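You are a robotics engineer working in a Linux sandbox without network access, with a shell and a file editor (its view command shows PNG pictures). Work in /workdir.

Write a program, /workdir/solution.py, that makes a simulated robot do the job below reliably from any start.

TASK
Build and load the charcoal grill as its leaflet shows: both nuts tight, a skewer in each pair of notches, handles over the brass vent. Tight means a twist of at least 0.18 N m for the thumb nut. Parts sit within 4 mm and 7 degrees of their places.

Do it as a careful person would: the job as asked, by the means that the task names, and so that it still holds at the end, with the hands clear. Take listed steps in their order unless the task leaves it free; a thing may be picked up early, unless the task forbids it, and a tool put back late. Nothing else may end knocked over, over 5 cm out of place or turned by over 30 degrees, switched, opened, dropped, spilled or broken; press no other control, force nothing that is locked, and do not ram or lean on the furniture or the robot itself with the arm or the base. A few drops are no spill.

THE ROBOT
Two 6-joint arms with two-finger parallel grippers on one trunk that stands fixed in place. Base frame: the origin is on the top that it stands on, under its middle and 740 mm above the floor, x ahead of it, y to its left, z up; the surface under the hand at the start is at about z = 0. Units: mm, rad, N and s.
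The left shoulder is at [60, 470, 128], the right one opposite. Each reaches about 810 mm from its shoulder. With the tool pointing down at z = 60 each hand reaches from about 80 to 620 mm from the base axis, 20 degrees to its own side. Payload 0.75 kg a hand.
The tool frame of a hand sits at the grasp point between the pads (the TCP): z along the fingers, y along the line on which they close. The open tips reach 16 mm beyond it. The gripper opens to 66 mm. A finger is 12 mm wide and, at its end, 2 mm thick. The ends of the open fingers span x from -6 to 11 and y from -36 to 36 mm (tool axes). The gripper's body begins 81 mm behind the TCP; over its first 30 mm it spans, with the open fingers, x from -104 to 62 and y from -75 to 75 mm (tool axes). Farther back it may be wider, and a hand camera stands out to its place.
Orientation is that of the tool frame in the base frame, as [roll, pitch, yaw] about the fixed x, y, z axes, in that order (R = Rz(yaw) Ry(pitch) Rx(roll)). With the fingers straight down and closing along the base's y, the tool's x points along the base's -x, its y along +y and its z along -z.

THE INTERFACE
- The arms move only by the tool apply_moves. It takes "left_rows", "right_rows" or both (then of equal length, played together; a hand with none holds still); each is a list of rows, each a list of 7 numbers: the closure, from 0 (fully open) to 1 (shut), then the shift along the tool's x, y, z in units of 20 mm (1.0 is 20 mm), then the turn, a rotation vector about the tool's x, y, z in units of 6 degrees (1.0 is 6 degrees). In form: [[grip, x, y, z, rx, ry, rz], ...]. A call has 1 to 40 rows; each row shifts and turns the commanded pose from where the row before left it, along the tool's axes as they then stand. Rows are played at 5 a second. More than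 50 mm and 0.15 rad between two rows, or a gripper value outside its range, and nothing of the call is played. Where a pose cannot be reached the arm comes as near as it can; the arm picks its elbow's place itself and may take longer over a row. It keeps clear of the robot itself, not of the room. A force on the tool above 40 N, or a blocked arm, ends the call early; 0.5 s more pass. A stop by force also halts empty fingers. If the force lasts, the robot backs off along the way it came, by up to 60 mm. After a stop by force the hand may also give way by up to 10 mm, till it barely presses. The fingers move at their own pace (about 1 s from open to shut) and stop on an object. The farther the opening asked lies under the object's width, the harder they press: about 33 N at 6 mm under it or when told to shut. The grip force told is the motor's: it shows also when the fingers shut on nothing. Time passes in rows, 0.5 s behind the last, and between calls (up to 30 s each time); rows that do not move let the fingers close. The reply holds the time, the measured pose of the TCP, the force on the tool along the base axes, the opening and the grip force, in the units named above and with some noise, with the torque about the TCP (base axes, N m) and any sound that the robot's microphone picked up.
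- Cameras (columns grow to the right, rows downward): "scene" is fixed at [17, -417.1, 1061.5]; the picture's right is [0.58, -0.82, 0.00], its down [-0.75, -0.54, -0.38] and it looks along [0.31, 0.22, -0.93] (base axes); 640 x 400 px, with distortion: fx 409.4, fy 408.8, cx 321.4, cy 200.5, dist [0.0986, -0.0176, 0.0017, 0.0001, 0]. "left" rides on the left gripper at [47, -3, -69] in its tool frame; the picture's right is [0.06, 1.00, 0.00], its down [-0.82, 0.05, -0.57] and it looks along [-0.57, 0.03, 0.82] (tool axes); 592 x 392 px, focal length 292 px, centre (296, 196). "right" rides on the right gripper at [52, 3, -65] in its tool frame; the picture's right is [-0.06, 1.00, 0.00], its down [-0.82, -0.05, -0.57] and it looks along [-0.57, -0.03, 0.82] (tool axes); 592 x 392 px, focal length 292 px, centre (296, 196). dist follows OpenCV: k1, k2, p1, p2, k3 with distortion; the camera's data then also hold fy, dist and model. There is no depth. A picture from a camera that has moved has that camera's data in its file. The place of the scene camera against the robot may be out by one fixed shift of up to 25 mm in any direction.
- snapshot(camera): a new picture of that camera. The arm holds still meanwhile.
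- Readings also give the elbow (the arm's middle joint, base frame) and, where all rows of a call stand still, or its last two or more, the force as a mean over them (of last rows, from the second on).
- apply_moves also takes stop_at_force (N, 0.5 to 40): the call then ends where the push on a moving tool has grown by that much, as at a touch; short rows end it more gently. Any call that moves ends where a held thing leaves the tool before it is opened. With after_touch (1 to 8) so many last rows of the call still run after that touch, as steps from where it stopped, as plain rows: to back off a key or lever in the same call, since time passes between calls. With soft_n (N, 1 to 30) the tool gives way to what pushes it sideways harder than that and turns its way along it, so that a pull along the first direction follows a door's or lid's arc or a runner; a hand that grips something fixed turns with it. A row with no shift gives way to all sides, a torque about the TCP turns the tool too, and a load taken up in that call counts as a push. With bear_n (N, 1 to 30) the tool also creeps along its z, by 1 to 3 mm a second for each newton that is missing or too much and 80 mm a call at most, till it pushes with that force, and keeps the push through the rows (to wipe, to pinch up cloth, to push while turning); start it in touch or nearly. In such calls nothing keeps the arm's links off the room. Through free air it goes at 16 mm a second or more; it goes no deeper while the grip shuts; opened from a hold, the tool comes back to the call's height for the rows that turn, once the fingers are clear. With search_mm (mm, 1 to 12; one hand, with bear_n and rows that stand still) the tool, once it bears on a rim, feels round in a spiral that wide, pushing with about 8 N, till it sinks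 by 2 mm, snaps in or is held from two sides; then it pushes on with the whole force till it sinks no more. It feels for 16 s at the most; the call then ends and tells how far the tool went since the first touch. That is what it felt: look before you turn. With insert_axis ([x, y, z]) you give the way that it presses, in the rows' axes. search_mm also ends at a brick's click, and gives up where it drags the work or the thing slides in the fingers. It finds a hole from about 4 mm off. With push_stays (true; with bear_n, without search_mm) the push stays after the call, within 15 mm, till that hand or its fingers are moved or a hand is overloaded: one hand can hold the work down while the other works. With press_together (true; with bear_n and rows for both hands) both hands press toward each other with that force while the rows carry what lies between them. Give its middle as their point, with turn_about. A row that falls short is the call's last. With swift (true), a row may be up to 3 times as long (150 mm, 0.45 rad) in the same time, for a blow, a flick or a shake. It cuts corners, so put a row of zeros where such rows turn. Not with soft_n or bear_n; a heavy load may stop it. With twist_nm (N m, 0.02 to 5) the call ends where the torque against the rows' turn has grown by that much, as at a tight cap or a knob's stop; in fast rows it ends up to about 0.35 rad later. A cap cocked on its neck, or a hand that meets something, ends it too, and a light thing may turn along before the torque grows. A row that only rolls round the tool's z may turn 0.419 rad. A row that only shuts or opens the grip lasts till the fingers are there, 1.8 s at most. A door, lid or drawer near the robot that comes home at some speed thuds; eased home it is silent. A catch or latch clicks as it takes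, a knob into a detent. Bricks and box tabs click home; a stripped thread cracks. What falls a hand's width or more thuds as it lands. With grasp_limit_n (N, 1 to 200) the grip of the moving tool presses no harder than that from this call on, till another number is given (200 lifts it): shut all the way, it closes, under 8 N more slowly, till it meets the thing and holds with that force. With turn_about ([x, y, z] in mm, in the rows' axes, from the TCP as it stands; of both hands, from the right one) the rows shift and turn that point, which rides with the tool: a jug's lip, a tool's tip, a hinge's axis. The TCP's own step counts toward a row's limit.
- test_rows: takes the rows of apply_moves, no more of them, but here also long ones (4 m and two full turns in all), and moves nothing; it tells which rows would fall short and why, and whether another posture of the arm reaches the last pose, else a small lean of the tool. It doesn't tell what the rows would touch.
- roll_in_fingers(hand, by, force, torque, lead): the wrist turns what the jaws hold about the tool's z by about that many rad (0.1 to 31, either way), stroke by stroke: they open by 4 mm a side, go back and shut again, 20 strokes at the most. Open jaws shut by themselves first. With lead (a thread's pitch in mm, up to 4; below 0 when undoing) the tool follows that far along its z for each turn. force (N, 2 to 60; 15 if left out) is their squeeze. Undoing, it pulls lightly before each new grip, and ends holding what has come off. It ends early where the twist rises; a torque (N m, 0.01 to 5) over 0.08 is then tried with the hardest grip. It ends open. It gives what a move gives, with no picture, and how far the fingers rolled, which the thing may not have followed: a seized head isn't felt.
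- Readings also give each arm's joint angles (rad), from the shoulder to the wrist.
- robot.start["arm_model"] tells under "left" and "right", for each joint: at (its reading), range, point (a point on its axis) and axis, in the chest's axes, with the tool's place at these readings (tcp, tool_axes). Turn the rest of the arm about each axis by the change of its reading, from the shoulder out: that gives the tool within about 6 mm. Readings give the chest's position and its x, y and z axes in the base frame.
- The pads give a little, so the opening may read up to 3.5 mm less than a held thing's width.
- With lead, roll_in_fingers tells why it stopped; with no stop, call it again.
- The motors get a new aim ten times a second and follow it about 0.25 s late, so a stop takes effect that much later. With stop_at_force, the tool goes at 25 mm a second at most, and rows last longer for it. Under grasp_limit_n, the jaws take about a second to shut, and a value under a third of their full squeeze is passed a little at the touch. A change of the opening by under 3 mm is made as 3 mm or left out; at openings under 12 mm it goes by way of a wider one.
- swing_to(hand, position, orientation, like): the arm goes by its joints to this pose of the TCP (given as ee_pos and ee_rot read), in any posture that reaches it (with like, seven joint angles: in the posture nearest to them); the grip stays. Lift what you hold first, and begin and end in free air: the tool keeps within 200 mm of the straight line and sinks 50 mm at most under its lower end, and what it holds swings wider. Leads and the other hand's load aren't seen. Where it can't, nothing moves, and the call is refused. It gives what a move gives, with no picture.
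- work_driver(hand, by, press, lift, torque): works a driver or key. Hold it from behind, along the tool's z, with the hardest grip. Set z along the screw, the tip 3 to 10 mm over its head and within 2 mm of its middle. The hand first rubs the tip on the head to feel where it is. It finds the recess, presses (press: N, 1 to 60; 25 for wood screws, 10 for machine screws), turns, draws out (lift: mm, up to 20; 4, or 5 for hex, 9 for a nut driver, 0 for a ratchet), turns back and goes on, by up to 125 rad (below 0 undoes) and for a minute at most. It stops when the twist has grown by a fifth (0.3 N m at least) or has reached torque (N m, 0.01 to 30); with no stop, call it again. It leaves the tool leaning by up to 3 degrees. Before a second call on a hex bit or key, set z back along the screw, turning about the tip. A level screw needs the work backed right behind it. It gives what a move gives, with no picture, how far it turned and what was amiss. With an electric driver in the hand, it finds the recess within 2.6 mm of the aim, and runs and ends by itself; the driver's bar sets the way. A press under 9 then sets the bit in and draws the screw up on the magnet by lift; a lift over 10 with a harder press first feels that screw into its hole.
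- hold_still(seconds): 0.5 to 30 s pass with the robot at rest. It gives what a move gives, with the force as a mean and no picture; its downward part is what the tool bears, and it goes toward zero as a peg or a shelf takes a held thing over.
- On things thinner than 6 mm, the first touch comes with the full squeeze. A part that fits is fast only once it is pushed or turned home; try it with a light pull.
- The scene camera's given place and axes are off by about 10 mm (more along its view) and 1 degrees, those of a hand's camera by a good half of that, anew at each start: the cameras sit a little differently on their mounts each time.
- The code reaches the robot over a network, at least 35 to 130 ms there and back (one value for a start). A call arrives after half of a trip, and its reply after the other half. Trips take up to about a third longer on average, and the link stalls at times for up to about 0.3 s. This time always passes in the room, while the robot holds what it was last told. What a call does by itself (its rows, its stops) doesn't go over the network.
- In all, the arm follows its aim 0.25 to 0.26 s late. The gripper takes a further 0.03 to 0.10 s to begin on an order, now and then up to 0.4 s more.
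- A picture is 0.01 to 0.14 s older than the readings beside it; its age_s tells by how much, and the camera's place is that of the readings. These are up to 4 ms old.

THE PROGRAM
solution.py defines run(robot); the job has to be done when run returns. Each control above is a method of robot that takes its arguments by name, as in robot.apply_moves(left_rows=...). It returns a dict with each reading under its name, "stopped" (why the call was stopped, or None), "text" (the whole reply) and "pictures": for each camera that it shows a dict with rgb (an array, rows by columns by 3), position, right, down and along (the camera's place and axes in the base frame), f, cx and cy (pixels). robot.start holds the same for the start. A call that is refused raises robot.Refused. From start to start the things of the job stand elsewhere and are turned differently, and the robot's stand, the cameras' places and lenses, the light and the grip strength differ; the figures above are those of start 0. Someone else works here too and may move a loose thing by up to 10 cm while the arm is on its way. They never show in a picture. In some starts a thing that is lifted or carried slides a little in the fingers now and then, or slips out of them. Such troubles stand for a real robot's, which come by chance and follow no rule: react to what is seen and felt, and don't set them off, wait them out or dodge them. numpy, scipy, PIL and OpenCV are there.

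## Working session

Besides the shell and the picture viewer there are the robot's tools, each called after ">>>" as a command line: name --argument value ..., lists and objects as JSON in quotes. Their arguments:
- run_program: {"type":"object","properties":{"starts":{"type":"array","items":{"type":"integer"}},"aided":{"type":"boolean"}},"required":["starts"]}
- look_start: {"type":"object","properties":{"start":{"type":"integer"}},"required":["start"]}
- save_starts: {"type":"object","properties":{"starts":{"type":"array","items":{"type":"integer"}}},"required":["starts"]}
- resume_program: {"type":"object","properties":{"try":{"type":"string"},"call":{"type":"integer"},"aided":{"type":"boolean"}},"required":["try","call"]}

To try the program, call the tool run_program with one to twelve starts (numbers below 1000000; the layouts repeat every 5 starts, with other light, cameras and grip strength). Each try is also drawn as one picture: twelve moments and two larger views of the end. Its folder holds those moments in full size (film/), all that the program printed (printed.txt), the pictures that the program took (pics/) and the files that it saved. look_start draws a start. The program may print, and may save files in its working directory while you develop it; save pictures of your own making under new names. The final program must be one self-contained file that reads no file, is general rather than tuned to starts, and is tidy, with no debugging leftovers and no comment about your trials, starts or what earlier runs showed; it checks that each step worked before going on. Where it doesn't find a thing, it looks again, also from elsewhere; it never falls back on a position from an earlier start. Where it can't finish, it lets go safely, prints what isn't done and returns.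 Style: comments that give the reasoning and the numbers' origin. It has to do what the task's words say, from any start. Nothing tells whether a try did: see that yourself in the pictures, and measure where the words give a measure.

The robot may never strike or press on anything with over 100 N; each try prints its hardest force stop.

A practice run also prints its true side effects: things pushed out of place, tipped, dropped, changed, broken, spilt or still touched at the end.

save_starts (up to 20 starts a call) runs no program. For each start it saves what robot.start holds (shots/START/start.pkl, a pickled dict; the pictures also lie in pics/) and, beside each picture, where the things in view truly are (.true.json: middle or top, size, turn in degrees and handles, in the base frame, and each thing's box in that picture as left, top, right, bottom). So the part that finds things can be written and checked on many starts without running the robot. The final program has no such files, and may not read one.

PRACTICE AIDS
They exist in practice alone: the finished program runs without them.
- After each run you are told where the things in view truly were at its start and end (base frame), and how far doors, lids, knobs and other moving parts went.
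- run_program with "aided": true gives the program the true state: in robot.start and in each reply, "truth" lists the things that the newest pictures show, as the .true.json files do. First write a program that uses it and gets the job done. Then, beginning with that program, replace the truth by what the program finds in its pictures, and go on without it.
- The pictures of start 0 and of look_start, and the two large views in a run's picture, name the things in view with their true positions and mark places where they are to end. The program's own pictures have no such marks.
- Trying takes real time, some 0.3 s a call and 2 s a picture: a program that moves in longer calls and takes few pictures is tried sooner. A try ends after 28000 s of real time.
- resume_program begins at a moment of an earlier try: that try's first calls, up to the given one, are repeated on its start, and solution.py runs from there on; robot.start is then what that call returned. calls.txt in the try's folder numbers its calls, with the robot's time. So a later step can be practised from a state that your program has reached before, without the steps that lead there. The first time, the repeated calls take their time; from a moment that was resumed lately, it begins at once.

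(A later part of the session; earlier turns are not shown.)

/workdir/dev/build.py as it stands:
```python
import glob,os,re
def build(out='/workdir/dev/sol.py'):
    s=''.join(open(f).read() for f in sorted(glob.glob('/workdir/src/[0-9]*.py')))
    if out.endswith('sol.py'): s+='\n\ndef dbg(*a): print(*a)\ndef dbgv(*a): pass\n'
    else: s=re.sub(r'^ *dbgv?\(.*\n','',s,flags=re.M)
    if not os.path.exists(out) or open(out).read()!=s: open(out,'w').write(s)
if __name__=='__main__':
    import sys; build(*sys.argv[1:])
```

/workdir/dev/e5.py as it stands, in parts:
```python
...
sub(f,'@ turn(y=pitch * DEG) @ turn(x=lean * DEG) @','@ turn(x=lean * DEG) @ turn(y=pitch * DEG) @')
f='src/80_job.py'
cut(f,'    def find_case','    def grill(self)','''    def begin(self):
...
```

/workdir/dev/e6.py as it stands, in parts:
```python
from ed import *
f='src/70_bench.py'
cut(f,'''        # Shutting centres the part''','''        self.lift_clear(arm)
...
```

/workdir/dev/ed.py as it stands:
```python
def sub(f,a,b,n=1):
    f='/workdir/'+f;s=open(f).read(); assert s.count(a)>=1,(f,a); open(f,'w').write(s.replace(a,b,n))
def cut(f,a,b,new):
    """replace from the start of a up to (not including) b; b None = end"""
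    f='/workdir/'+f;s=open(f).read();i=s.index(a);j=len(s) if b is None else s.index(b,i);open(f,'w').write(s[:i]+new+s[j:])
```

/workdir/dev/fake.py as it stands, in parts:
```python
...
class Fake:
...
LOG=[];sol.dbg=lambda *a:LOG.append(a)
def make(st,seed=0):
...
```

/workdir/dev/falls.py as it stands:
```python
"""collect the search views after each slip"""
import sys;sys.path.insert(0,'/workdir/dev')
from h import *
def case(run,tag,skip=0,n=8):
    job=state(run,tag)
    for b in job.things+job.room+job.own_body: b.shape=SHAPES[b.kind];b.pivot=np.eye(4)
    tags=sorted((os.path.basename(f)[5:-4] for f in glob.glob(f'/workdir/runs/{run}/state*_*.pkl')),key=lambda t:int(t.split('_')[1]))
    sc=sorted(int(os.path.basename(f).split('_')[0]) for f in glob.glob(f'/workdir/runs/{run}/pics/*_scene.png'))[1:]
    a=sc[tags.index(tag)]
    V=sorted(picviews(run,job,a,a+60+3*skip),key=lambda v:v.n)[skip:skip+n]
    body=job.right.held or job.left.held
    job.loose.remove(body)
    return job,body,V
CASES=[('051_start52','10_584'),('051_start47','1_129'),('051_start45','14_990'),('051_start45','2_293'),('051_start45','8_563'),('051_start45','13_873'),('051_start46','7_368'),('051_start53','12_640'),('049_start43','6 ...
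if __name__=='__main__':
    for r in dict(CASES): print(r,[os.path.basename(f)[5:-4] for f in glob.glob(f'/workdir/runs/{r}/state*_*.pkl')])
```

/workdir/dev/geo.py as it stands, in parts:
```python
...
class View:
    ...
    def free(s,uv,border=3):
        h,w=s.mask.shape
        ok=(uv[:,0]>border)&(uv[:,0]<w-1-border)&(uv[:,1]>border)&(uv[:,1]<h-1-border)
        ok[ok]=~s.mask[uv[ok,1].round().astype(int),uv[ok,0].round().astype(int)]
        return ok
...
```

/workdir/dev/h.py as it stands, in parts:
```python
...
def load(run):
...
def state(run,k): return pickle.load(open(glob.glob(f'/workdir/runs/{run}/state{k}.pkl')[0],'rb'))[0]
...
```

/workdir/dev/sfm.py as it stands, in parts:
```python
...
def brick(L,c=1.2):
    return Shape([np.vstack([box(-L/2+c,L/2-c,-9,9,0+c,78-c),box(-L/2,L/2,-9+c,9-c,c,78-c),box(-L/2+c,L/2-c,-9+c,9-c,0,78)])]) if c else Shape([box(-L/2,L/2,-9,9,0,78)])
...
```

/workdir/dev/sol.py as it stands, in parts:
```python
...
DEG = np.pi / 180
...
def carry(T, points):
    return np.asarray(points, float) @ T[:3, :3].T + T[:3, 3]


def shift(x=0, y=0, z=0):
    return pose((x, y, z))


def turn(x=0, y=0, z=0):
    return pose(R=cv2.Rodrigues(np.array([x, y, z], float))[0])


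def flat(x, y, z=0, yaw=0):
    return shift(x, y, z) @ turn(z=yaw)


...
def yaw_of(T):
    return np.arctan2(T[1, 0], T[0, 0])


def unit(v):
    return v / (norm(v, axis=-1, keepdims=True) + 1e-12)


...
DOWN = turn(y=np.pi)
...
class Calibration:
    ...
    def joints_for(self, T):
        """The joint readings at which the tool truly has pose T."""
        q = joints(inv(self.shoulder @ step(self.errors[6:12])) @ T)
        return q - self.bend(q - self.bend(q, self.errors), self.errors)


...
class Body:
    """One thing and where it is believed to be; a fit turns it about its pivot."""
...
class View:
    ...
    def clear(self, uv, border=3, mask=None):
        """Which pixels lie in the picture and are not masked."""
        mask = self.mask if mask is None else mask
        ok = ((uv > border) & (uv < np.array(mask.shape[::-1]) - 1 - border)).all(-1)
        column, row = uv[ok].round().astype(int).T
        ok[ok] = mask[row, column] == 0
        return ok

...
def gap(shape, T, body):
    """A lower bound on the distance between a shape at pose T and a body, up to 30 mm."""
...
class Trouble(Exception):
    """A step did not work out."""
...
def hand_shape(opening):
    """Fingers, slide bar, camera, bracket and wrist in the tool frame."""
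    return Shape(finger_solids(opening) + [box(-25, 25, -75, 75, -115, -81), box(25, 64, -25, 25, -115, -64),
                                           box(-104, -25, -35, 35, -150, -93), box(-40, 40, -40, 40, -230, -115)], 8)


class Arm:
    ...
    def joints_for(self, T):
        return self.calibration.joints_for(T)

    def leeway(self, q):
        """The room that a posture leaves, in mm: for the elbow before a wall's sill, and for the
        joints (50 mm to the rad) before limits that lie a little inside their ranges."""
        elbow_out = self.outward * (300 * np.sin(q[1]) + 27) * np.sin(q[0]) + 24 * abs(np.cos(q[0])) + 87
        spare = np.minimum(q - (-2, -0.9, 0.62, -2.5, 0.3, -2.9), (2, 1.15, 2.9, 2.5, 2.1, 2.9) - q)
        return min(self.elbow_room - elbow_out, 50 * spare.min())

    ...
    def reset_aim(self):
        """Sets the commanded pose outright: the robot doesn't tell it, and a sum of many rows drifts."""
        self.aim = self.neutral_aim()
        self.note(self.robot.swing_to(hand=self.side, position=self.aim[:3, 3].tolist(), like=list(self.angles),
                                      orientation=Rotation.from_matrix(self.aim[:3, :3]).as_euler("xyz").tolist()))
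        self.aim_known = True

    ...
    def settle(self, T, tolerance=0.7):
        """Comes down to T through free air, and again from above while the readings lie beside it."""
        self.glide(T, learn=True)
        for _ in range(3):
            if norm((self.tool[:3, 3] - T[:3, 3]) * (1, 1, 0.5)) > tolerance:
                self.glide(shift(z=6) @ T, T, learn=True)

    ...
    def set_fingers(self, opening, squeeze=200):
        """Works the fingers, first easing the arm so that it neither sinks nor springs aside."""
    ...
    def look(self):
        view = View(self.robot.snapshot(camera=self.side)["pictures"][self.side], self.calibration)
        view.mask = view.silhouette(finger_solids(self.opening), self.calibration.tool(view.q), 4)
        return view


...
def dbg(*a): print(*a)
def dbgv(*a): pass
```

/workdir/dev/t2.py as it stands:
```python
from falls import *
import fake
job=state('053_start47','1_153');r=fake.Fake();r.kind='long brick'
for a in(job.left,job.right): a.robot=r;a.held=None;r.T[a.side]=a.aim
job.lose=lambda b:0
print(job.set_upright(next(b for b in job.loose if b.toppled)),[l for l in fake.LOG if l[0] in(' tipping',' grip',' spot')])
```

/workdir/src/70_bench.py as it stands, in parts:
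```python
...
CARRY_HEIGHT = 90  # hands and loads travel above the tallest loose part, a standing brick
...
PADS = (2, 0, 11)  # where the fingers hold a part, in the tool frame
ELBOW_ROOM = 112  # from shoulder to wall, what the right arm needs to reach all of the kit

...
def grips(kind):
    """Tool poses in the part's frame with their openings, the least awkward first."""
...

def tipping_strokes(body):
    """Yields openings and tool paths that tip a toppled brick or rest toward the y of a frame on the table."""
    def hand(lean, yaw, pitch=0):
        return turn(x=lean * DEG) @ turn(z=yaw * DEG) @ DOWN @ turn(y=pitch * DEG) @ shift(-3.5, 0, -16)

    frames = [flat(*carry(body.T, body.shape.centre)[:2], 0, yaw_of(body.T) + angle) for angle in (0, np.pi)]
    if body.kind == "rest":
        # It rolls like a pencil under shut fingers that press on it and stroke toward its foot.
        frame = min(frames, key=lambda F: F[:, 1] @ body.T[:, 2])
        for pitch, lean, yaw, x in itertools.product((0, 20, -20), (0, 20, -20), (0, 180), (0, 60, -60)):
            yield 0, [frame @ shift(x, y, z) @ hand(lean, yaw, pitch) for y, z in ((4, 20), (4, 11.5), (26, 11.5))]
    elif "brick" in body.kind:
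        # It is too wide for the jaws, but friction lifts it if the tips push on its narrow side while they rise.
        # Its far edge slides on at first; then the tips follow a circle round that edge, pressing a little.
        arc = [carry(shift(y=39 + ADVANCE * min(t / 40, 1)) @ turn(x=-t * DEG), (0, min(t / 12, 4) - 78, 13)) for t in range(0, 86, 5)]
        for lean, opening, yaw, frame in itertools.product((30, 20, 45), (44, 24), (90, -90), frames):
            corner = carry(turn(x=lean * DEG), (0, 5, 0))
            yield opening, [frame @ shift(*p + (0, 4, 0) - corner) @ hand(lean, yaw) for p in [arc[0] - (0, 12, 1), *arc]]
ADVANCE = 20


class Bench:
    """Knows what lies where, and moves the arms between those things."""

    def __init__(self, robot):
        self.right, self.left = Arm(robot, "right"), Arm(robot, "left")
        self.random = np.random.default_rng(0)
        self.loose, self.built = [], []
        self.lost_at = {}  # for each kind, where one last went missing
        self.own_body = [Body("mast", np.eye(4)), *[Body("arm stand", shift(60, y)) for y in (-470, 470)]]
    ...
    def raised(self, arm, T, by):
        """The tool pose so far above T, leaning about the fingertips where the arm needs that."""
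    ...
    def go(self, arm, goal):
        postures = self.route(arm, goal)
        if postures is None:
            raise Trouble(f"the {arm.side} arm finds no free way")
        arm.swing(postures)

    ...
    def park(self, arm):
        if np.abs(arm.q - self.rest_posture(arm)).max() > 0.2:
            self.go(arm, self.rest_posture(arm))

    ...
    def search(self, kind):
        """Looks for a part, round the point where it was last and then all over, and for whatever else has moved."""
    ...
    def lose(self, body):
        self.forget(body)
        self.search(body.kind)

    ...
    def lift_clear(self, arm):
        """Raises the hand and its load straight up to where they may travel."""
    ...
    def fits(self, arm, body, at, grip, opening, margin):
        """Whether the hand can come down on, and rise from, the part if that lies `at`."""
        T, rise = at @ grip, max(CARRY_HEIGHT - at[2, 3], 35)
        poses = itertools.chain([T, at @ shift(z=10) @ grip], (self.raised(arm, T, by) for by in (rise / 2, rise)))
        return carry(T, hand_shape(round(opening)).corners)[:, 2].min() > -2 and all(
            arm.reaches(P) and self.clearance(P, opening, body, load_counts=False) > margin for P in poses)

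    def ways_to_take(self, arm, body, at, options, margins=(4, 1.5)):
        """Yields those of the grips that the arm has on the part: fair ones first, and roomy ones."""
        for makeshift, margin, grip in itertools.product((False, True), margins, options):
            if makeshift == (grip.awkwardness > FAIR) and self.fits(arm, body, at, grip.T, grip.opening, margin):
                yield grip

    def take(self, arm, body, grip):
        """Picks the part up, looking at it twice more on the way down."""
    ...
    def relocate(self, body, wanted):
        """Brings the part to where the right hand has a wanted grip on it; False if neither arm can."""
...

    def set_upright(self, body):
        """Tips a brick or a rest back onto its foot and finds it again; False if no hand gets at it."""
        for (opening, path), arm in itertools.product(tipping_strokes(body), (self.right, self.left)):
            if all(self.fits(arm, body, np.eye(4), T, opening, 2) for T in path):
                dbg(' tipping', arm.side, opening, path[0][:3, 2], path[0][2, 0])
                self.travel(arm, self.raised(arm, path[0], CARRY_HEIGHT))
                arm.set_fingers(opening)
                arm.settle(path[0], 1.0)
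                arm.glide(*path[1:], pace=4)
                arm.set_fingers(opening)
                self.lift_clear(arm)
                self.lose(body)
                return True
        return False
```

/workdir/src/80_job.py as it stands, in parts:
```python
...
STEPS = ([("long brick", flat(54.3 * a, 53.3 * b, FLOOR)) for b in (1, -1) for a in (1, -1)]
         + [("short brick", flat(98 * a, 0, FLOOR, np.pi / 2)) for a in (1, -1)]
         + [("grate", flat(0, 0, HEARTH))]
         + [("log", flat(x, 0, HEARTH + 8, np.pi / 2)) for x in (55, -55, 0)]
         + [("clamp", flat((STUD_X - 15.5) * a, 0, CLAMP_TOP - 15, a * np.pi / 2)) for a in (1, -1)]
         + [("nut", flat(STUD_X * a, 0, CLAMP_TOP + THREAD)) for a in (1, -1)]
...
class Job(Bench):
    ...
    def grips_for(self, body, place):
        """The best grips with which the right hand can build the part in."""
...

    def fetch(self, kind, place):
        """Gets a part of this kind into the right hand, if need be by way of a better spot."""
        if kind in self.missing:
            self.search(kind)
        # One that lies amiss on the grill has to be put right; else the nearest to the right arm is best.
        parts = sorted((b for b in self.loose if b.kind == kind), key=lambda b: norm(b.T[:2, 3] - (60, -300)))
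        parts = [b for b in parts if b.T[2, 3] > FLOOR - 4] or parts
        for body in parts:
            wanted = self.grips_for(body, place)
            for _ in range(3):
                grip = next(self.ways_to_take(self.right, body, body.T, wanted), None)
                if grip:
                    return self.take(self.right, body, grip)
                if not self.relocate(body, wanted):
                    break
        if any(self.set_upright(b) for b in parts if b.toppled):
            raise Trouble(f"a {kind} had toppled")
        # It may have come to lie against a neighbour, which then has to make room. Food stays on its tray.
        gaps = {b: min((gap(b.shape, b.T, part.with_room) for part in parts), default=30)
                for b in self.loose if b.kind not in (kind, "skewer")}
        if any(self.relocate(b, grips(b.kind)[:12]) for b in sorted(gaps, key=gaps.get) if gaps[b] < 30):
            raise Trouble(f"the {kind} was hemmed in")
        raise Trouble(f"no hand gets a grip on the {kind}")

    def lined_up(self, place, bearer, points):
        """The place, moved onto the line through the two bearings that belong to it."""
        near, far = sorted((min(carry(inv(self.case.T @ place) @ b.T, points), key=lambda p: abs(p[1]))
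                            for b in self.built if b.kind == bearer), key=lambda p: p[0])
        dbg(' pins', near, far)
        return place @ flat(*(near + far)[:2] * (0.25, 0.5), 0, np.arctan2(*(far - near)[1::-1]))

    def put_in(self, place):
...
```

```bash
cd /workdir; sed 's/  */ /g' runs/$(ls runs | tail -1)/dbg.txt | cut -c1-160
```

```text
153 tipping left 24 [ 0.3 -0.4 -0.9] -0.5
158 glide [-0.6 1. -1.2] [-0. 0.1 -0. ] [ 1. -1. -3.2 -1.4 1.5 3.8] [-1. 1. 1. 1. -1. -1.]
159 glide [-0.4 0.8 -0.2] [0.1 0. 0.1] [ 0.4 1.7 -3.2 -0.2 1.5 -0.2] [ 0. 1. 1. 1. -1. -1.]
162 glide [-1.2 -0.8 0.2] [0.1 0.3 0. ] [ 2. -2.2 5.9 6.8 -7.2 -5. ] [ 1. 1. -1. -1. 1. 1.]
164 glide [-0.5 -0.8 0.3] [ 0.2 -0.1 -0.2] [ 0.2 -0.1 1. 4.3 2.2 -0.5] [-0. -1. -1. -1. 1. 1.]
167 TRUTH differs long brick [192. 41. 9.] yaw 37.0 tilt 90 221
173 searching ['long brick'] [184.4 45.9 9. ]
173 long brick []
181 searching ['long brick'] [184.4 45.9 9. ]
181 long brick [(0.21, 0.12)]
181 fallen long brick 0.9059063504097621 [(array([188. , 40.1, 9.3]), array([ 0.6, -100. , 0.1]))]
181 result True
```

```bash
cd /workdir/dev; cat > e.py <<'E'
from ed import *
f='src/70_bench.py'
cut(f,'        for lean, opening, yaw, frame in','ADVANCE = 20','''        for lean, pitch, yaw, frame in itertools.product((12, 22), (0, 20, -20), (0, 180), frames):
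            yield 66, [frame @ shift(*p) @ hand(lean, yaw, pitch) @ shift(y=33 * np.cos(yaw * DEG)) for p in [arc[0] - (0, 8, 0), *arc]]
''')
sub(f,'- 78, 13))','- 75, 9))')
E
python e.py; python t2.py;  cat > patch.py <<'E'
from h import *
def main(job,robot):
    b=next(b for b in job.loose if b.toppled)
    for arm in job.left,job.right:
        def glide(*P,arm=arm,g=arm.glide,**k):
            if len(P)<10: return g(*P,**k)
            for a,c in((0,4),(4,10),(10,99)):
                g(*P[a:c],**k);v=arm.look();sol.dbgv(v,job.things,'tip')
                sol.dbg('tips',[(t['centre'],t['yaw'],t['tilt']) for t in robot.truth if 'long' in t['name'] and t['centre'][0]<290])
        arm.glide=glide
    job.lose=lambda b:0
    sol.dbg('result',job.set_upright(b))
E
```

```text
True [(' tipping', 'right', 66, array([ 0.13, -0.17, -0.98]), np.float64(-1.1978853283323184e-16))]
```

>>> resume_program --try "053_start47" --call 153 --aided true

```text
start 47: the program ran to its end; ended at 424 s after 13 calls; force stops 0; side effects: none; picture: runs/055_start47/film.png
truly, at the start (base frame, mm): grill case middle [270.0, -140.0, 53.0], turned -98.0 degrees; long firebrick middle [256.0, 42.0, 39.0], turned 2.0 degrees; long firebrick middle [233.0, 103.0, 39.0], turned -13.0 degrees; long firebrick middle [447.0, 46.0, 39.0], turned 1.0 degrees; long firebrick middle [407.0, 100.0, 39.0], turned -6.0 degrees; short firebrick middle [231.0, 153.0, 39.0], turned -11.0 degrees; short firebrick middle [346.0, 173.0, 39.0], turned -23.0 degrees; fire grate middle [459.0, -471.0, 9.0], turned -86.0 degrees; charcoal log middle [497.0, -20.0, 13.0], turned 13.0 degrees; charcoal log middle [484.0, -153.0, 13.0], turned 9.0 degrees; charcoal log middle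 [489.0, -242.0, 13.0], turned -12.0 degrees; brick clamp middle [194.0, 246.0, 14.0], turned -117.0 degrees; brick clamp middle [589.0, 129.0, 14.0], turned -58.0 degrees; skewer rest middle [382.0, -159.0, 10.0], turned -97.0 degrees; skewer rest middle [437.0, -166.0, 10.0], turned -90.0 degrees; tuna skewer middle [276.0, -363.0, 15.0], turned -89.0 degrees
truly, at the end (base frame, mm): grill case middle [270.0, -140.0, 53.0], turned -98.0 degrees; long firebrick middle [315.0, -200.0, 55.0], turned 82.0 degrees; long firebrick middle [191.0, 41.0, 9.0], turned 37.0 degrees; long firebrick middle [447.0, 46.0, 39.0], turned 1.0 degrees; long firebrick middle [407.0, 100.0, 39.0], turned -6.0 degrees; short firebrick middle [231.0, 153.0, 39.0], turned -11.0 degrees; short firebrick middle [346.0, 173.0, 39.0], turned -23.0 degrees; charcoal log middle [497.0, -20.0, 13.0], turned 13.0 degrees; charcoal log middle [484.0, -153.0, 13.0], turned 9.0 degrees; charcoal log middle [489.0, -242.0, 13.0], turned -12.0 degrees; brick clamp middle [194.0, 246.0, 14.0], turned -117.0 degrees; brick clamp middle [589.0, 129.0, 14.0], turned -58.0 degrees; skewer rest middle [382.0, -159.0, 10.0], turned -97.0 degrees; skewer rest middle [437.0, -166.0, 10.0], turned -90.0 degrees; tuna skewer middle [276.0, -363.0, 15.0], turned -89.0 degrees; tuna skewer middle [276.0, -408.0, 15.0], turned -89.0 degrees
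```

```bash
cd /workdir; sed 's/  */ /g' runs/$(ls runs | tail -1)/dbg.txt | cut -c1-100
```

```text
153 tipping right 66 [ 0.1 -0.2 -1. ] -1.1978853283323184e-16
158 glide [ 0.5 -0.3 -0.9] [0.1 0.2 0.3] [ 0.6 3.8 -10.2 0.8 9.8 -5. ] [-1. 1. 1. -0. -1. 1.]
159 glide [-1.2 0.8 0.1] [0.2 0. 0.3] [-1.7 -0.3 1.2 -2. 1. -7.3] [-1. -1. 1. -0. 1. -1.]
160 tips [([191.0, 41.0, 9.0], 37.0, 90)]
161 glide [-0.7 0.9 0.5] [ 0. -0. -0.] [-1.6 -2.5 6. -0.7 -3.7 -0.3] [-1. -1. 1. -0. -0. -1.]
162 tips [([191.0, 41.0, 9.0], 37.0, 90)]
163 glide [-0.8 2.4 0.7] [0.3 0.1 0.1] [-1.6 -3.6 9.3 -3.7 -1.7 -1.6] [-1. -1. 1. -1. -1. -1.]
164 tips [([191.0, 41.0, 9.0], 37.0, 90)]
166 glide [-0. 0.4 0.6] [ 0.1 -0. -0. ] [ 0.7 -0.4 3.1 -2.4 -1.7 2.1] [-0. -1. -1. 0. 1. -1.]
166 result True
```

```bash
cd /workdir/dev; cat > e.py <<'E'
from ed import *
f='src/70_bench.py'
cut(f,'def tipping_strokes','class Bench:','''def fingertips(lean, yaw, pitch=0):
    """The tool's pose with the ends of its fingers at the origin and its body leaning toward -y, in degrees."""
    return turn(x=lean * DEG) @ turn(z=yaw * DEG) @ DOWN @ turn(y=pitch * DEG) @ shift(-3.5, 0, -16)


''')
cut(f,'    def set_upright',None,'''    def set_upright(self, body):
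        """Tips a brick or a rest back onto its foot and finds it again; False if the hands can't get at it."""
        x, y, _ = carry(body.T, body.shape.centre)
        frames = [flat(x, y, 0, yaw_of(body.T) + angle) for angle in (0, np.pi)]  # it tips toward their y
        if "brick" in body.kind:
            tipped = any(self.tip_brick(body, *way) for way in itertools.product((0, 40, 80), (40, 30), frames))
        else:
            tipped = body.kind == "rest" and self.roll_rest(body, min(frames, key=lambda F: F[:, 1] @ body.T[:, 2]))
        if tipped:
            self.lose(body)
        return tipped

    def free_path(self, arm, body, opening, paths):
        """The first of the tool's paths that touches nothing but the part, or None."""
        return next((p for p in paths if all(self.fits(arm, body, np.eye(4), T, opening, 2) for T in p)), None)

    def stroke(self, arm, opening, path):
        """Comes down to the path's start and follows it slowly."""
        arm.set_fingers(opening)
        self.go(arm, arm.joints_for(self.raised(arm, path[0], CARRY_HEIGHT)))
        arm.reset_aim()
        arm.settle(path[0], 1.2)
        arm.glide(*path[1:], pace=4)

    def roll_rest(self, rest, frame):
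        """Rolls the rest over like a pencil, with shut fingers that press on it and stroke across."""
        path = self.free_path(self.right, rest, 0, (
            [frame @ shift(x, y, z) @ fingertips(*angles) for y, z in ((4, 20), (4, 11.5), (26, 11.5))]
            for *angles, x in itertools.product((0, 20, -20), (0, 180), (0, 20, -20), (0, 60, -60))))
        if path:
            self.park(self.left)
            self.stroke(self.right, 0, path)
            self.lift_clear(self.right)
        return bool(path)

    def tip_brick(self, brick, push, lean, frame):
        """A flat brick is too wide for the jaws. One hand pushes it against the other's fingers and swings it up."""
        def paths(side, places):
            # The fingers touch it with the corners of their ends, which are 10 mm wide.
            return ([frame @ shift(*p) @ fingertips(side * by, yaw) @ shift(x=5 * side * np.sign(yaw)) for p, by in places]
                    for yaw in (-90 * side, 90 * side))

        lifter, stop = (self.right, self.left) if frame[1, 1] > 0 else (self.left, self.right)
        # The aim lies 5 mm deep in its narrow side. As it rises, its far edge slides back by its thickness.
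        arc = [carry(shift(y=push + 39 - 18 * t) @ turn(x=-t * np.pi / 2), (0, 5 - 78, 12)) for t in np.linspace(0, 1, 10)]
        lift = self.free_path(lifter, brick, 36, paths(1, [((0, -48, 12), 5 if push else lean)] + [(p, lean) for p in arc]))
        bar = lift and self.free_path(stop, brick, 36, paths(-1, [((0, push + y, 7), lean) for y in (52, 39)]))
        if not bar:
            return False
        hand = Body("hand", bar[-1], shape=hand_shape(36))
        if gap(hand.shape, lift[-1], hand) < 5 or any(gap(brick.shape, shift(*by * frame[:3, 1]) @ brick.T, b) < 2
                                                      for by in range(20, push + 1, 20) for b in self.scene if b is not brick):
            return False
        dbg(' tipping', lifter.side, push, lean, lift[-1][2, 0], bar[0][2, 0])
        self.park(lifter)
        self.stroke(stop, 36, bar)
        self.own_body.append(hand)
        try:
            self.stroke(lifter, 36, lift)
            stop.glide(bar[0])
            self.lift_clear(lifter)
            self.park(lifter)
        finally:
            self.own_body.remove(hand)
        self.lift_clear(stop)
        return True
''')
E
python e.py; time python t2.py;  cat > patch.py <<'E'
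from h import *
def main(job,robot):
    b=next(b for b in job.loose if b.toppled)
    sol.dbg('result',job.set_upright(b))
E
```

```text
False []
real	0m1.108s
user	0m0.886s
sys	0m0.095s
```

```bash
cd /workdir/dev; cat > t3.py <<'E'
from falls import *
import fake
job=state('053_start47','1_153');r=fake.Fake();r.kind='long brick'
for a in(job.left,job.right): a.robot=r;a.held=None;r.T[a.side]=a.aim
job.lose=lambda b:0;b=next(b for b in job.loose if b.toppled)
job.loose=[o for o in job.loose if o is b or gap(o.shape,o.T,b.with_room)>0]
f0=job.fits
def fits(arm,body,at,H,op,m):
    ok=f0(arm,body,at,H,op,m)
    if not ok:
        T=at@H;print(arm.side,T[:3,2].round(1),'x up',T[2,0].round(1),T[:3,3].round(),'leeway',round(arm.leeway(arm.joints_for(T))),'low',carry(T,hand_shape(36).corners)[:,2].min().round(),min((round(gap(hand_shape(36),T,o)),o.kind) for o in job.obstacles if o is not body))
    return ok
job.fits=fits
print(job.set_upright(b),[l for l in fake.LOG if l[0] in(' tipping',' grip',' spot')])
E
python t3.py
```

```text
right [-0.4  0.5 -0.8] x up 0.6 [224.  -6.  19.] leeway 28 low 6.0 (-13, 'case')
right [-0.4  0.5 -0.8] x up -0.6 [220.  -1.  23.] leeway 29 low 6.0 (-13, 'case')
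right [-0.4  0.5 -0.8] x up 0.6 [226.  -9.  14.] leeway 28 low 1.0 (-16, 'case')
right [-0.4  0.5 -0.8] x up -0.6 [223.  -5.  18.] leeway 28 low 1.0 (-13, 'case')
right [-0.3  0.4 -0.9] x up 0.5 [223.  -5.  22.] leeway 28 low 7.0 (-17, 'case')
right [-0.3  0.4 -0.9] x up -0.5 [219.   0.  25.] leeway 28 low 7.0 (-17, 'case')
right [-0.3  0.4 -0.9] x up 0.5 [225.  -8.  17.] leeway 28 low 2.0 (-17, 'case')
right [-0.3  0.4 -0.9] x up -0.5 [221.  -3.  20.] leeway 28 low 2.0 (-17, 'case')
right [-0.1  0.1 -1. ] x up 0.1 [219.  -0.  27.] leeway 30 low 11.0 (1, 'case')
right [-0.1  0.1 -1. ] x up -0.1 [215.   5.  28.] leeway 29 low 11.0 (1, 'case')
left [ 0.4 -0.5 -0.8] x up 0.6 [178.  54.  19.] leeway 0 low 6.0 (30, 'arm stand')
left [ 0.4 -0.5 -0.8] x up -0.6 [181.  50.  23.] leeway 0 low 6.0 (30, 'arm stand')
right [-0.1  0.1 -1. ] x up 0.1 [219.  -0.  27.] leeway 30 low 11.0 (1, 'case')
right [-0.1  0.1 -1. ] x up -0.1 [215.   5.  28.] leeway 29 low 11.0 (1, 'case')
right [-0.3  0.4 -0.9] x up 0.5 [249. -40.  17.] leeway 29 low 2.0 (-21, 'long brick')
right [-0.3  0.4 -0.9] x up -0.5 [246. -35.  20.] leeway 29 low 2.0 (-12, 'case')
right [-0.1  0.1 -1. ] x up 0.1 [219.  -0.  27.] leeway 30 low 11.0 (1, 'case')
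right [-0.1  0.1 -1. ] x up -0.1 [215.   5.  28.] leeway 29 low 11.0 (1, 'case')
left [ 0.4 -0.5 -0.8] x up 0.6 [202.  23.  19.] leeway -1 low 6.0 (21, 'case')
left [ 0.4 -0.5 -0.8] x up -0.6 [205.  18.  23.] leeway -1 low 6.0 (21, 'case')
right [-0.1  0.1 -1. ] x up 0.1 [219.  -0.  27.] leeway 30 low 11.0 (1, 'case')
right [-0.1  0.1 -1. ] x up -0.1 [215.   5.  28.] leeway 29 low 11.0 (1, 'case')
right [-0.3  0.4 -0.9] x up 0.5 [274. -71.  17.] leeway 30 low 2.0 (-24, 'long brick')
right [-0.3  0.4 -0.9] x up -0.5 [270. -67.  20.] leeway 30 low 2.0 (-11, 'case')
False []
```

```bash
cd /workdir/dev; python - <<'E'
import pickle
s=pickle.load(open('/workdir/shots/0/start.pkl','rb'));m=s['arm_model']['left']
print([j['range'] for j in (m['joints'] if 'joints' in m else m.values()) if isinstance(j,dict)])
E
cat > e.py <<'E'
from ed import *
f='src/70_bench.py'
cut(f,'    def set_upright',None,'''    def free_path(self, arm, body, opening, paths):
        """The first of the tool's paths that touches nothing but the part, or None."""
        return next((p for p in paths if all(self.fits(arm, body, np.eye(4), T, opening, 1) for T in p)), None)

    def stroke(self, arm, opening, path):
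        """Comes down to the path's start and follows it slowly."""
        arm.set_fingers(opening)
        self.go(arm, arm.joints_for(self.raised(arm, path[0], CARRY_HEIGHT)))
        arm.reset_aim()
        arm.settle(path[0], 1.2)
        arm.glide(*path[1:], pace=4)

    def nudge(self, body, opening, paths):
        """Strokes the part along one of the paths, with either hand; False if none is free."""
        for arm, other in itertools.permutations((self.right, self.left)):
            path = self.free_path(arm, body, opening, paths)
            if path:
                dbg(' nudge', arm.side, path[-1][:3, 3] - path[0][:3, 3], path[0][:3, 2])
                self.park(other)
                self.stroke(arm, opening, path)
                self.lift_clear(arm)
                return True
        return False

    def roll_up(self, rest):
        """Rolls a rest from its side onto its foot, as one rolls a pencil under a finger."""
        frame = min(sides(rest), key=lambda F: F[:, 1] @ rest.T[:, 2])
        return self.nudge(rest, 0, [[frame @ shift(x, y, z) @ fingertips(*angles) for y, z in ((4, 20), (4, 11.5), (26, 11.5))]
                                    for *angles, x in itertools.product((0, 20, -20), (0, 180), (0, 20, -20), (0, 60, -60))])

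    def way_to_tip(self, brick, frame):
        """The arms and their paths that tip a flat brick at this frame up toward its y, or None."""
        def paths(points, *leans):
            # The fingers touch it with the corners of their ends, which are 10 mm wide.
            return ([frame @ shift(*p) @ fingertips(lean, yaw) @ shift(x=5 * np.sign(lean * yaw)) for p in points]
                    for lean in leans for yaw in (-90 * np.sign(lean), 90 * np.sign(lean)))

        lifter, stop = (self.right, self.left) if frame[1, 1] > 0 else (self.left, self.right)
        # The aim lies 5 mm deep in its narrow side. As it rises, its far edge slides back by its thickness.
        arc = [carry(shift(y=39 - 18 * t) @ turn(x=-t * np.pi / 2), (0, 5 - 78, 12)) for t in np.linspace(0, 1, 10)]
        bar = self.free_path(stop, brick, FORK, paths([(0, 52, 7), (0, 39, 7)], -40, -30, -22))
        lift = bar and self.free_path(lifter, brick, FORK, paths([(0, -48, 12), *arc], 40, 30, 22))
        if lift and gap(hand_shape(FORK), lift[-1], Body("hand", bar[-1], shape=hand_shape(FORK))) > 4:
            return lifter, lift, stop, bar
        return None

    def stand_up(self, brick):
        """A flat brick is too wide for the jaws, so one hand swings it up against the other's fingers."""
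        way = next(filter(None, (self.way_to_tip(brick, frame) for frame in sides(brick)[::2])), None)
        if not way:
            return self.shove(brick)
        lifter, lift, stop, bar = way
        dbg(' tipping', lifter.side, lift[-1][2, 0], bar[0][2, 0])
        self.park(lifter)
        self.stroke(stop, FORK, bar)
        self.own_body.append(Body("hand", bar[-1], shape=hand_shape(FORK)))
        try:
            self.stroke(lifter, FORK, lift)
            stop.glide(bar[0])
            self.lift_clear(lifter)
            self.park(lifter)
        finally:
            self.own_body.pop()
        self.lift_clear(stop)
        return True

    def shove(self, brick):
        """Pushes a flat brick to where both hands get at it, or at least nearer to the open table."""
        def remoteness(T):
            return norm(T[:2, 3] - (140, 70))

        options, frames = [], sides(brick)
        for frame, half in zip(frames, (39, brick.shape.high[0]) * 2):
            for by in range(25, 151, 25):
                move = frame @ shift(y=by) @ inv(frame)
                if any(gap(brick.shape, move @ brick.T, b) < 0 for b in self.obstacles if b is not brick):
                    break
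                done = any(self.way_to_tip(brick, move @ F) for F in frames[::2])
                if done or remoteness(move @ frame) < remoteness(frame) - 10:
                    options.append((not done, remoteness(move @ frame), [
                        [frame @ shift(0, y - half - 7, 6) @ fingertips(lean, yaw) @ turn(x=tilt * DEG) for y in (-6, by / 2, by)]
                        for tilt in (0, 12, -12) for lean in (10, 0, 25, 40) for yaw in (90, -90)]))
        return any(self.nudge(brick, FORK, paths) for *_, paths in sorted(options, key=lambda option: option[:2]))
''')
sub(f,'''class Bench:''','''def sides(body):
    """Frames on the table under a part's middle, with their y toward a long side, an end, and so on."""
    return [flat(*carry(body.T, body.shape.centre)[:2], 0, yaw_of(body.T) + k * np.pi / 2) for k in range(4)]


class Bench:''')
sub(f,'ELBOW_ROOM = 112','FORK = 30  # the opening with which two fingertips push a thing straight\nELBOW_ROOM = 112')
f='src/80_job.py'
cut(f,'    def fetch(','    def lined_up','''    def fetch(self, kind, place):
        """Gets a part of this kind into the right hand, if need be by way of a better spot."""
        for _ in range(10):
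            if kind in self.missing:
                self.search(kind)
            # One that lies amiss on the grill has to be put right; else the nearest to the right arm is best.
            parts = sorted((b for b in self.loose if b.kind == kind), key=lambda b: norm(b.T[:2, 3] - (60, -300)))
            parts = [b for b in parts if b.T[2, 3] > FLOOR - 4 and norm((b.T - self.case.T)[:2, 3]) < 140] or parts
            for body in (b for b in parts if not b.toppled):
                wanted = self.grips_for(body, place)
                for _ in range(3):
                    grip = next(self.ways_to_take(self.right, body, body.T, wanted), None)
                    if grip:
                        return self.take(self.right, body, grip)
                    if not self.relocate(body, wanted):
                        break
            if not any(self.free_up(body) for body in parts):
                break
        raise Trouble(f"no hand gets a grip on the {kind}")

    def free_up(self, body):
        """Sets a toppled part upright, or else moves a neighbour out of its way; False if neither can be done."""
        remedy = {"long brick": self.stand_up, "short brick": self.stand_up, "rest": self.roll_up}.get(body.kind)
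        if body.toppled and remedy and remedy(body):
            self.lose(body)
            return True
        gaps = {b: gap(b.shape, b.T, body.with_room) for b in self.loose
                if b is not body and not b.toppled and b.kind != "skewer"}  # food stays on its tray
        return any(self.relocate(b, grips(b.kind)[:12]) for b in sorted(gaps, key=gaps.get) if gaps[b] < 20)

''')
E
python e.py; cat > mc.py <<'E'
"""Monte Carlo: can a flat brick be stood up?"""
from fake import *
Bench.check=lambda *a:0;Bench.measure_hold=lambda *a:0
def scenario(st,k,moved,side,rng):
    r,job=make(st);job.lost_at={}
    def nearest(kind): return min((b for b in job.loose if b.kind==kind),key=lambda b:norm(b.T[:2,3]-(60,-300)))
    def build(j):
        b=nearest(STEPS[j][0]);job.loose.remove(b);job.built.append(b);b.T=job.case.T@STEPS[j][1]
    for j in range(k): build(j)
    kind=r.kind=STEPS[k][0];b=nearest(kind)
    if moved: job.relocate(b,job.grips_for(b,STEPS[k][1]))
    job.loose.remove(b)
    for _ in range(30):
        T=b.T@flat(rng.normal(0,6),side*rng.uniform(25,60),9,rng.normal(0,.15))@turn(x=np.pi/2)@shift(z=-39)
        if all(gap(b.shape,T,o)>0 for o in job.obstacles): break
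    else: return 'x'
    last=3 if k<4 else 5
    for j in range(k,last): build(j)
    b.T=T;job.loose.append(b);out=[]
    def lose(b):
        l=[l for l in LOG if l[0] in(' nudge',' tipping')][-1]
        if l[0]==' nudge': b.T=shift(*(l[2]-6*unit(l[2]))*(1,1,0))@b.T
        else: b.T=sides(b)[0]
    job.lose=lose;LOG.clear();t=time.process_time()
    try: job.fetch(*STEPS[last]);e='+'
    except Trouble as x: e=f'-{carry(b.T,b.shape.centre)[:2].round()}{yaw_of(b.T)/DEG%180:.0f}{str(x)[:12]}'
    return ''.join({' nudge':'n',' tipping':'T',' spot':'r'}.get(l[0],'') for l in LOG)+e+f'{time.process_time()-t:.0f}'
rng=np.random.default_rng(0)
for st in eval(sys.argv[1]):
    for moved in(0,1): print(st,moved,*[scenario(st,k,moved,s,rng) for k in range(6) for s in(1,-1)],flush=True)
E
cat > mc.sh <<'E'
cd /workdir/dev; timeout 560 python mc.py "[20,21,22]" > o1.txt 2>&1 & timeout 560 python mc.py "[23,24]" > o2.txt 2>&1; wait; cat o1.txt o2.txt
E
bash mc.sh
```

```text
[]
20 0 x x nrT+5 x x x nnrnT+6 x x nTr+4 Tr+2 x
20 1 rnTr+5 x x nrnT+4 x rnTr+4 x nT+3 nTr+4 x x nTr+3
21 0 x -[186.  -8.]11no hand gets1 nT+3 nT+2 rTr+5 x x rrnTr+6 x T+2 Tr+3 nTr+4
21 1 nT+3 x x nrnT+6 nT+2 x x nnT+3 nT+3 x x -[195.  29.]27no hand gets1
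22 0 x x nrT+5 x x x nnnr-[142.  74.]180no hand gets12 x Tr+2 x nTr+4 Tr+3
22 1 nT+2 x x nTr+3 nT+2 x x nTr+3 x nT+3 x -[161.  28.]28no hand gets1
23 0 x nnTr+5 x nT+2 x x x nnnT+4 nTr+5 x -[394. 222.]164the fingers 2 nT+4
23 1 x nT+2 nTr+3 x nT+2 x nT+2 x x nT+3 nT+3 x
24 0 nT+2 x Tr+2 nT+3 x x nrrr-[395.  64.]171no hand gets23 x nT+3 nTr+4 Tr+3 nTr+3
24 1 x nT+2 x nT+2 T+1 x x nT+3 x nT+3 x nT+3
```

```bash
cd /workdir/dev; cat > patch.py <<'E'
from h import *
def main(job,robot):
    for _ in range(5):
        b=next((b for b in job.loose if b.toppled),None)
        if not b: break
        sol.dbg('result',job.free_up(b))
E
```

```text
(no output)
```

>>> resume_program --try "053_start47" --call 153 --aided true

```text
start 47: the program ran to its end; ended at 481 s after 32 calls; force stops 1, the hardest at 48 N; side effects: none; picture: runs/056_start47/film.png
truly, at the start (base frame, mm): grill case middle [270.0, -140.0, 53.0], turned -98.0 degrees; long firebrick middle [256.0, 42.0, 39.0], turned 2.0 degrees; long firebrick middle [233.0, 103.0, 39.0], turned -13.0 degrees; long firebrick middle [447.0, 46.0, 39.0], turned 1.0 degrees; long firebrick middle [407.0, 100.0, 39.0], turned -6.0 degrees; short firebrick middle [231.0, 153.0, 39.0], turned -11.0 degrees; short firebrick middle [346.0, 173.0, 39.0], turned -23.0 degrees; fire grate middle [459.0, -471.0, 9.0], turned -86.0 degrees; charcoal log middle [497.0, -20.0, 13.0], turned 13.0 degrees; charcoal log middle [484.0, -153.0, 13.0], turned 9.0 degrees; charcoal log middle [489.0, -242.0, 13.0], turned -12.0 degrees; brick clamp middle [194.0, 246.0, 14.0], turned -117.0 degrees; brick clamp middle [589.0, 129.0, 14.0], turned -58.0 degrees; skewer rest middle [382.0, -159.0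, 10.0], turned -97.0 degrees; skewer rest middle [437.0, -166.0, 10.0], turned -90.0 degrees; tuna skewer middle [276.0, -363.0, 15.0], turned -89.0 degrees
truly, at the end (base frame, mm): grill case middle [270.0, -140.0, 53.0], turned -98.0 degrees; long firebrick middle [315.0, -200.0, 55.0], turned 82.0 degrees; long firebrick middle [146.0, 107.0, 9.0], turned 37.0 degrees; long firebrick middle [447.0, 46.0, 39.0], turned 1.0 degrees; long firebrick middle [407.0, 100.0, 39.0], turned -6.0 degrees; short firebrick middle [231.0, 153.0, 39.0], turned -11.0 degrees; fire grate middle [459.0, -471.0, 9.0], turned -86.0 degrees; charcoal log middle [497.0, -20.0, 13.0], turned 13.0 degrees; charcoal log middle [484.0, -153.0, 13.0], turned 9.0 degrees; charcoal log middle [489.0, -242.0, 13.0], turned -12.0 degrees; brick clamp middle [194.0, 246.0, 14.0], turned -117.0 degrees; brick clamp middle [589.0, 129.0, 14.0], turned -58.0 degrees; skewer rest middle [382.0, -159.0, 10.0], turned -97.0 degrees; skewer rest middle [437.0, -166.0, 10.0], turned -90.0 degrees; tuna skewer middle [276.0, -363.0, 15.0], turned -89.0 degrees; tuna skewer middle [276.0, -408.0, 15.0], turned -89.0 degrees
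```

```bash
cd /workdir; sed 's/  */ /g' runs/$(ls runs | tail -1)/dbg.txt | sed 's/\(glide [^]]*\]\).*/\1/' | cut -c1-120
```

```text
153 nudge right [-49.1 64.5 0. ] [-0. 0. -1.]
157 glide [0.5 0.3 0.1]
158 glide [ 3.8 -0.7 2.2]
159 glide [-1. 0.3 0.3]
163 TRUTH differs long brick [146. 107. 9.] yaw 37.0 tilt 90 258
169 searching ['long brick'] [184.4 45.9 9. ]
169 long brick []
177 searching ['long brick'] [184.4 45.9 9. ]
177 long brick [(0.07, 0.13)]
177 fallen long brick 0.7810175794455714 [(array([141.5, 106.2, 8.8]), array([ 1.7, 100. , 0. ]))]
177 result True
177 tipping right -0.3746065934159121 0.6427876096865391
181 glide [-0.9 0.8 2.5]
182 glide [-0.6 0.8 2.5]
183 glide [0.2 0.1 2.5]
184 glide [-0.2 0.2 2.5]
185 !! apply_moves ['stops so far: 1, the hardest at 48 N', 'stopped in row 6 (left hand): the force on the tool passed 
185 Traceback (most recent call last):
 File "/workdir/dev/devrun.py", line 63, in run
 if hasattr(patch,'main'): return patch.main(job,robot)
 ~~~~~~~~~~^^^^^^^^^^^
 File "/workdir/dev/patch.py", line 6, in main
 sol.dbg('result',job.free_up(b))
 ~~~~~~~~~~~^^^
 File "/workdir/dev/sol.py", line 1733, in free_up
 if body.toppled and remedy and remedy(body):
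 ~~~~~~^^^^^^
 File "/workdir/dev/sol.py", line 1523, in stand_up
 self.stroke(stop, FORK, bar)
 ~~~~~~~~~~~^^^^^^^^^^^^^^^^^
 File "/workdir/dev/sol.py", line 1479, in stroke
 arm.glide(*path[1:], pace=4)
 ~~~~~~~~~^^^^^^^^^^^^^^^^^^^
 File "/workdir/dev/sol.py", line 1011, in glide
 self.play(aims[1:], still=1)
 ~~~~~~~~~^^^^^^^^^^^^^^^^^^^
 File "/workdir/dev/sol.py", line 965, in play
 raise Trouble(f"the {self.side} arm was {stopped}")
sol.Trouble: the left arm was stopped in row 6 (left hand): the force on the tool passed its limit at 48 N (the readings
```

```bash
cd /workdir; ls; wc -l src/*.py; cat dev/patch.py; cat dev/resume.txt; cat dev/devrun.py
```

```text
dev
pics
runs
shots
solution.py
src
src_bak1
src_bak2
src_bak3
src_bak4
src_bak5
start0
v
   145 src/10_geo.py
    97 src/20_parts.py
    97 src/30_kin.py
   262 src/40_view.py
   260 src/50_find.py
   206 src/60_arm.py
   484 src/70_bench.py
   395 src/80_job.py
  1946 total
from h import *
def main(job,robot):
    for _ in range(5):
        b=next((b for b in job.loose if b.toppled),None)
        if not b: break
        sol.dbg('result',job.free_up(b))
053_start47 1_153
"""Development harness: logs, draws and saves the state before each step."""
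import sys; sys.path.insert(0,'/workdir/dev')
from h import *
import traceback,copy
import patch
class Tap:
    def __init__(s,robot): s.r=robot;s.start=robot.start;s.Refused=robot.Refused;s.n=0;s.t=0;s.seen=set();s.last=None;s.job=None;s.truth=[];s.told=[]
    def watch(s,o):
        s.truth=[t for t in o.get('truth') or [] if t['name'] in NAMES]
        pickle.dump((s.n,o.get('truth')),open('truth.pkl','ab'))
        if s.job is None or not s.job.built: return
        for t in s.truth:
            c=np.array(t['centre']);k=NAMES[t['name']]
            d=min([norm(carry(b.T,b.shape.centre)-c) for b in s.job.things if b.kind==k],default=999)
            if d>9 and all(norm(c-p)>4 for p in s.told): s.told.append(c);sol.dbg('TRUTH differs',k,c,'yaw',t['yaw'],'tilt',t.get('tilt'),round(d))
    def __getattr__(s,n):
        f=getattr(s.r,n)
        def g(**kw):
            s.n+=1;o=f(**kw);s.t=o.get('time_s',s.t);s.last=o if n!='snapshot' else s.last
            ex=[l for l in o['text'].split('\n') if not l.startswith(('left','right','chest','time')) and n!='snapshot' and not(l in s.seen and 'so far' in l)]
            s.seen|=set(ex)
            if ex: sol.dbg('!!',n,ex)
            if n=='snapshot' and 'truth' in o: s.watch(o)
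            return o
        return g
def setup(robot):
    np.set_printoptions(precision=1,legacy='1.25')
    robot=Tap(robot);f=open('dbg.txt','w');os.makedirs('v',exist_ok=True)
    def dbg(*a):
        if str(a[0])=='LAG': pickle.dump(a[1:],open('lag.pkl','ab'))
        else: print(f'{robot.n}',*a,file=f,flush=True)
    sol.dbg=dbg
    def dbgv(vs,things,tag0):
      for k,v in enumerate(vs if isinstance(vs,list) else [vs]):
        tag=tag0+(str(k) if isinstance(vs,list) else '')
        cv2.imwrite(f'v/{robot.n:04d}_{tag}.jpg',draw(v,things,1.25)[...,::-1],[cv2.IMWRITE_JPEG_QUALITY,80])
        pickle.dump(dict(T=v.T,q=v.q,err=v.calibration.errors,B=[(b.kind,b.T) for b in things],n=robot.n),open(f'v/{robot.n:04d}_{tag}.pkl','wb'))
    sol.dbgv=dbgv
    return robot
def dump(job,robot,k):
    for a in (job.left,job.right): a.robot=None
    pickle.dump((job,k,robot.n),open(f'state{k}.pkl','wb'))
    for a in (job.left,job.right): a.robot=robot
def restore(robot):
    run,k=open('/workdir/dev/resume.txt').read().split()
    job,k,robot.n=pickle.load(open(f'/workdir/runs/{run}/state{k}.pkl','rb'))
    for a in (job.left,job.right): a.robot=robot
    for a in (job.left,job.right): a.__dict__.setdefault('at_ease',False)
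    job.__dict__.setdefault('placed',None);job.__dict__.setdefault('lost_at',{})
    for b in job.things+job.room+job.own_body: b.shape=SHAPES[b.kind];b.pivot=np.eye(4)
    return job,int(str(k).split('_')[0])
def run(robot):
    robot=setup(robot);t0=time.time();cur=[0];log=sol.dbg
    def dbg(*a):
        if str(a[0])=='TROUBLE':
            log(*a[:2]);robot.snapshot(camera='scene');dump(a[2],robot,f'{cur[0]}_{robot.n}')
        else: log(*a)
    sol.dbg=dbg
    try:
        if hasattr(patch,'fresh'): return patch.fresh(Job(robot),robot)
        if robot.start.get('time_s',1)>0:
            job,k0=restore(robot);robot.job=job
            if hasattr(patch,'main'): return patch.main(job,robot)
            if '_' in open('/workdir/dev/resume.txt').read().split()[1]: job.attempt(job.recover)
        else: job=Job(robot);k0=0;assert job.attempt(job.begin)
        robot.job=job
        for k,(kind,place) in list(enumerate(STEPS))[k0:getattr(patch,'LAST',20)]:
            cur[0]=k;dump(job,robot,k);sol.dbg('== STEP',k,kind,'t',robot.t,'real',round(time.time()-t0),'cpu',round(time.process_time()))
            if not job.attempt(job.install,kind,place): sol.dbg('GAVE UP',k);break
        job.attempt(job.withdraw);robot.snapshot(camera='scene');dump(job,robot,20);sol.dbg('== END t',robot.t,'real',round(time.time()-t0))
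    except Exception: sol.dbg(traceback.format_exc())
```

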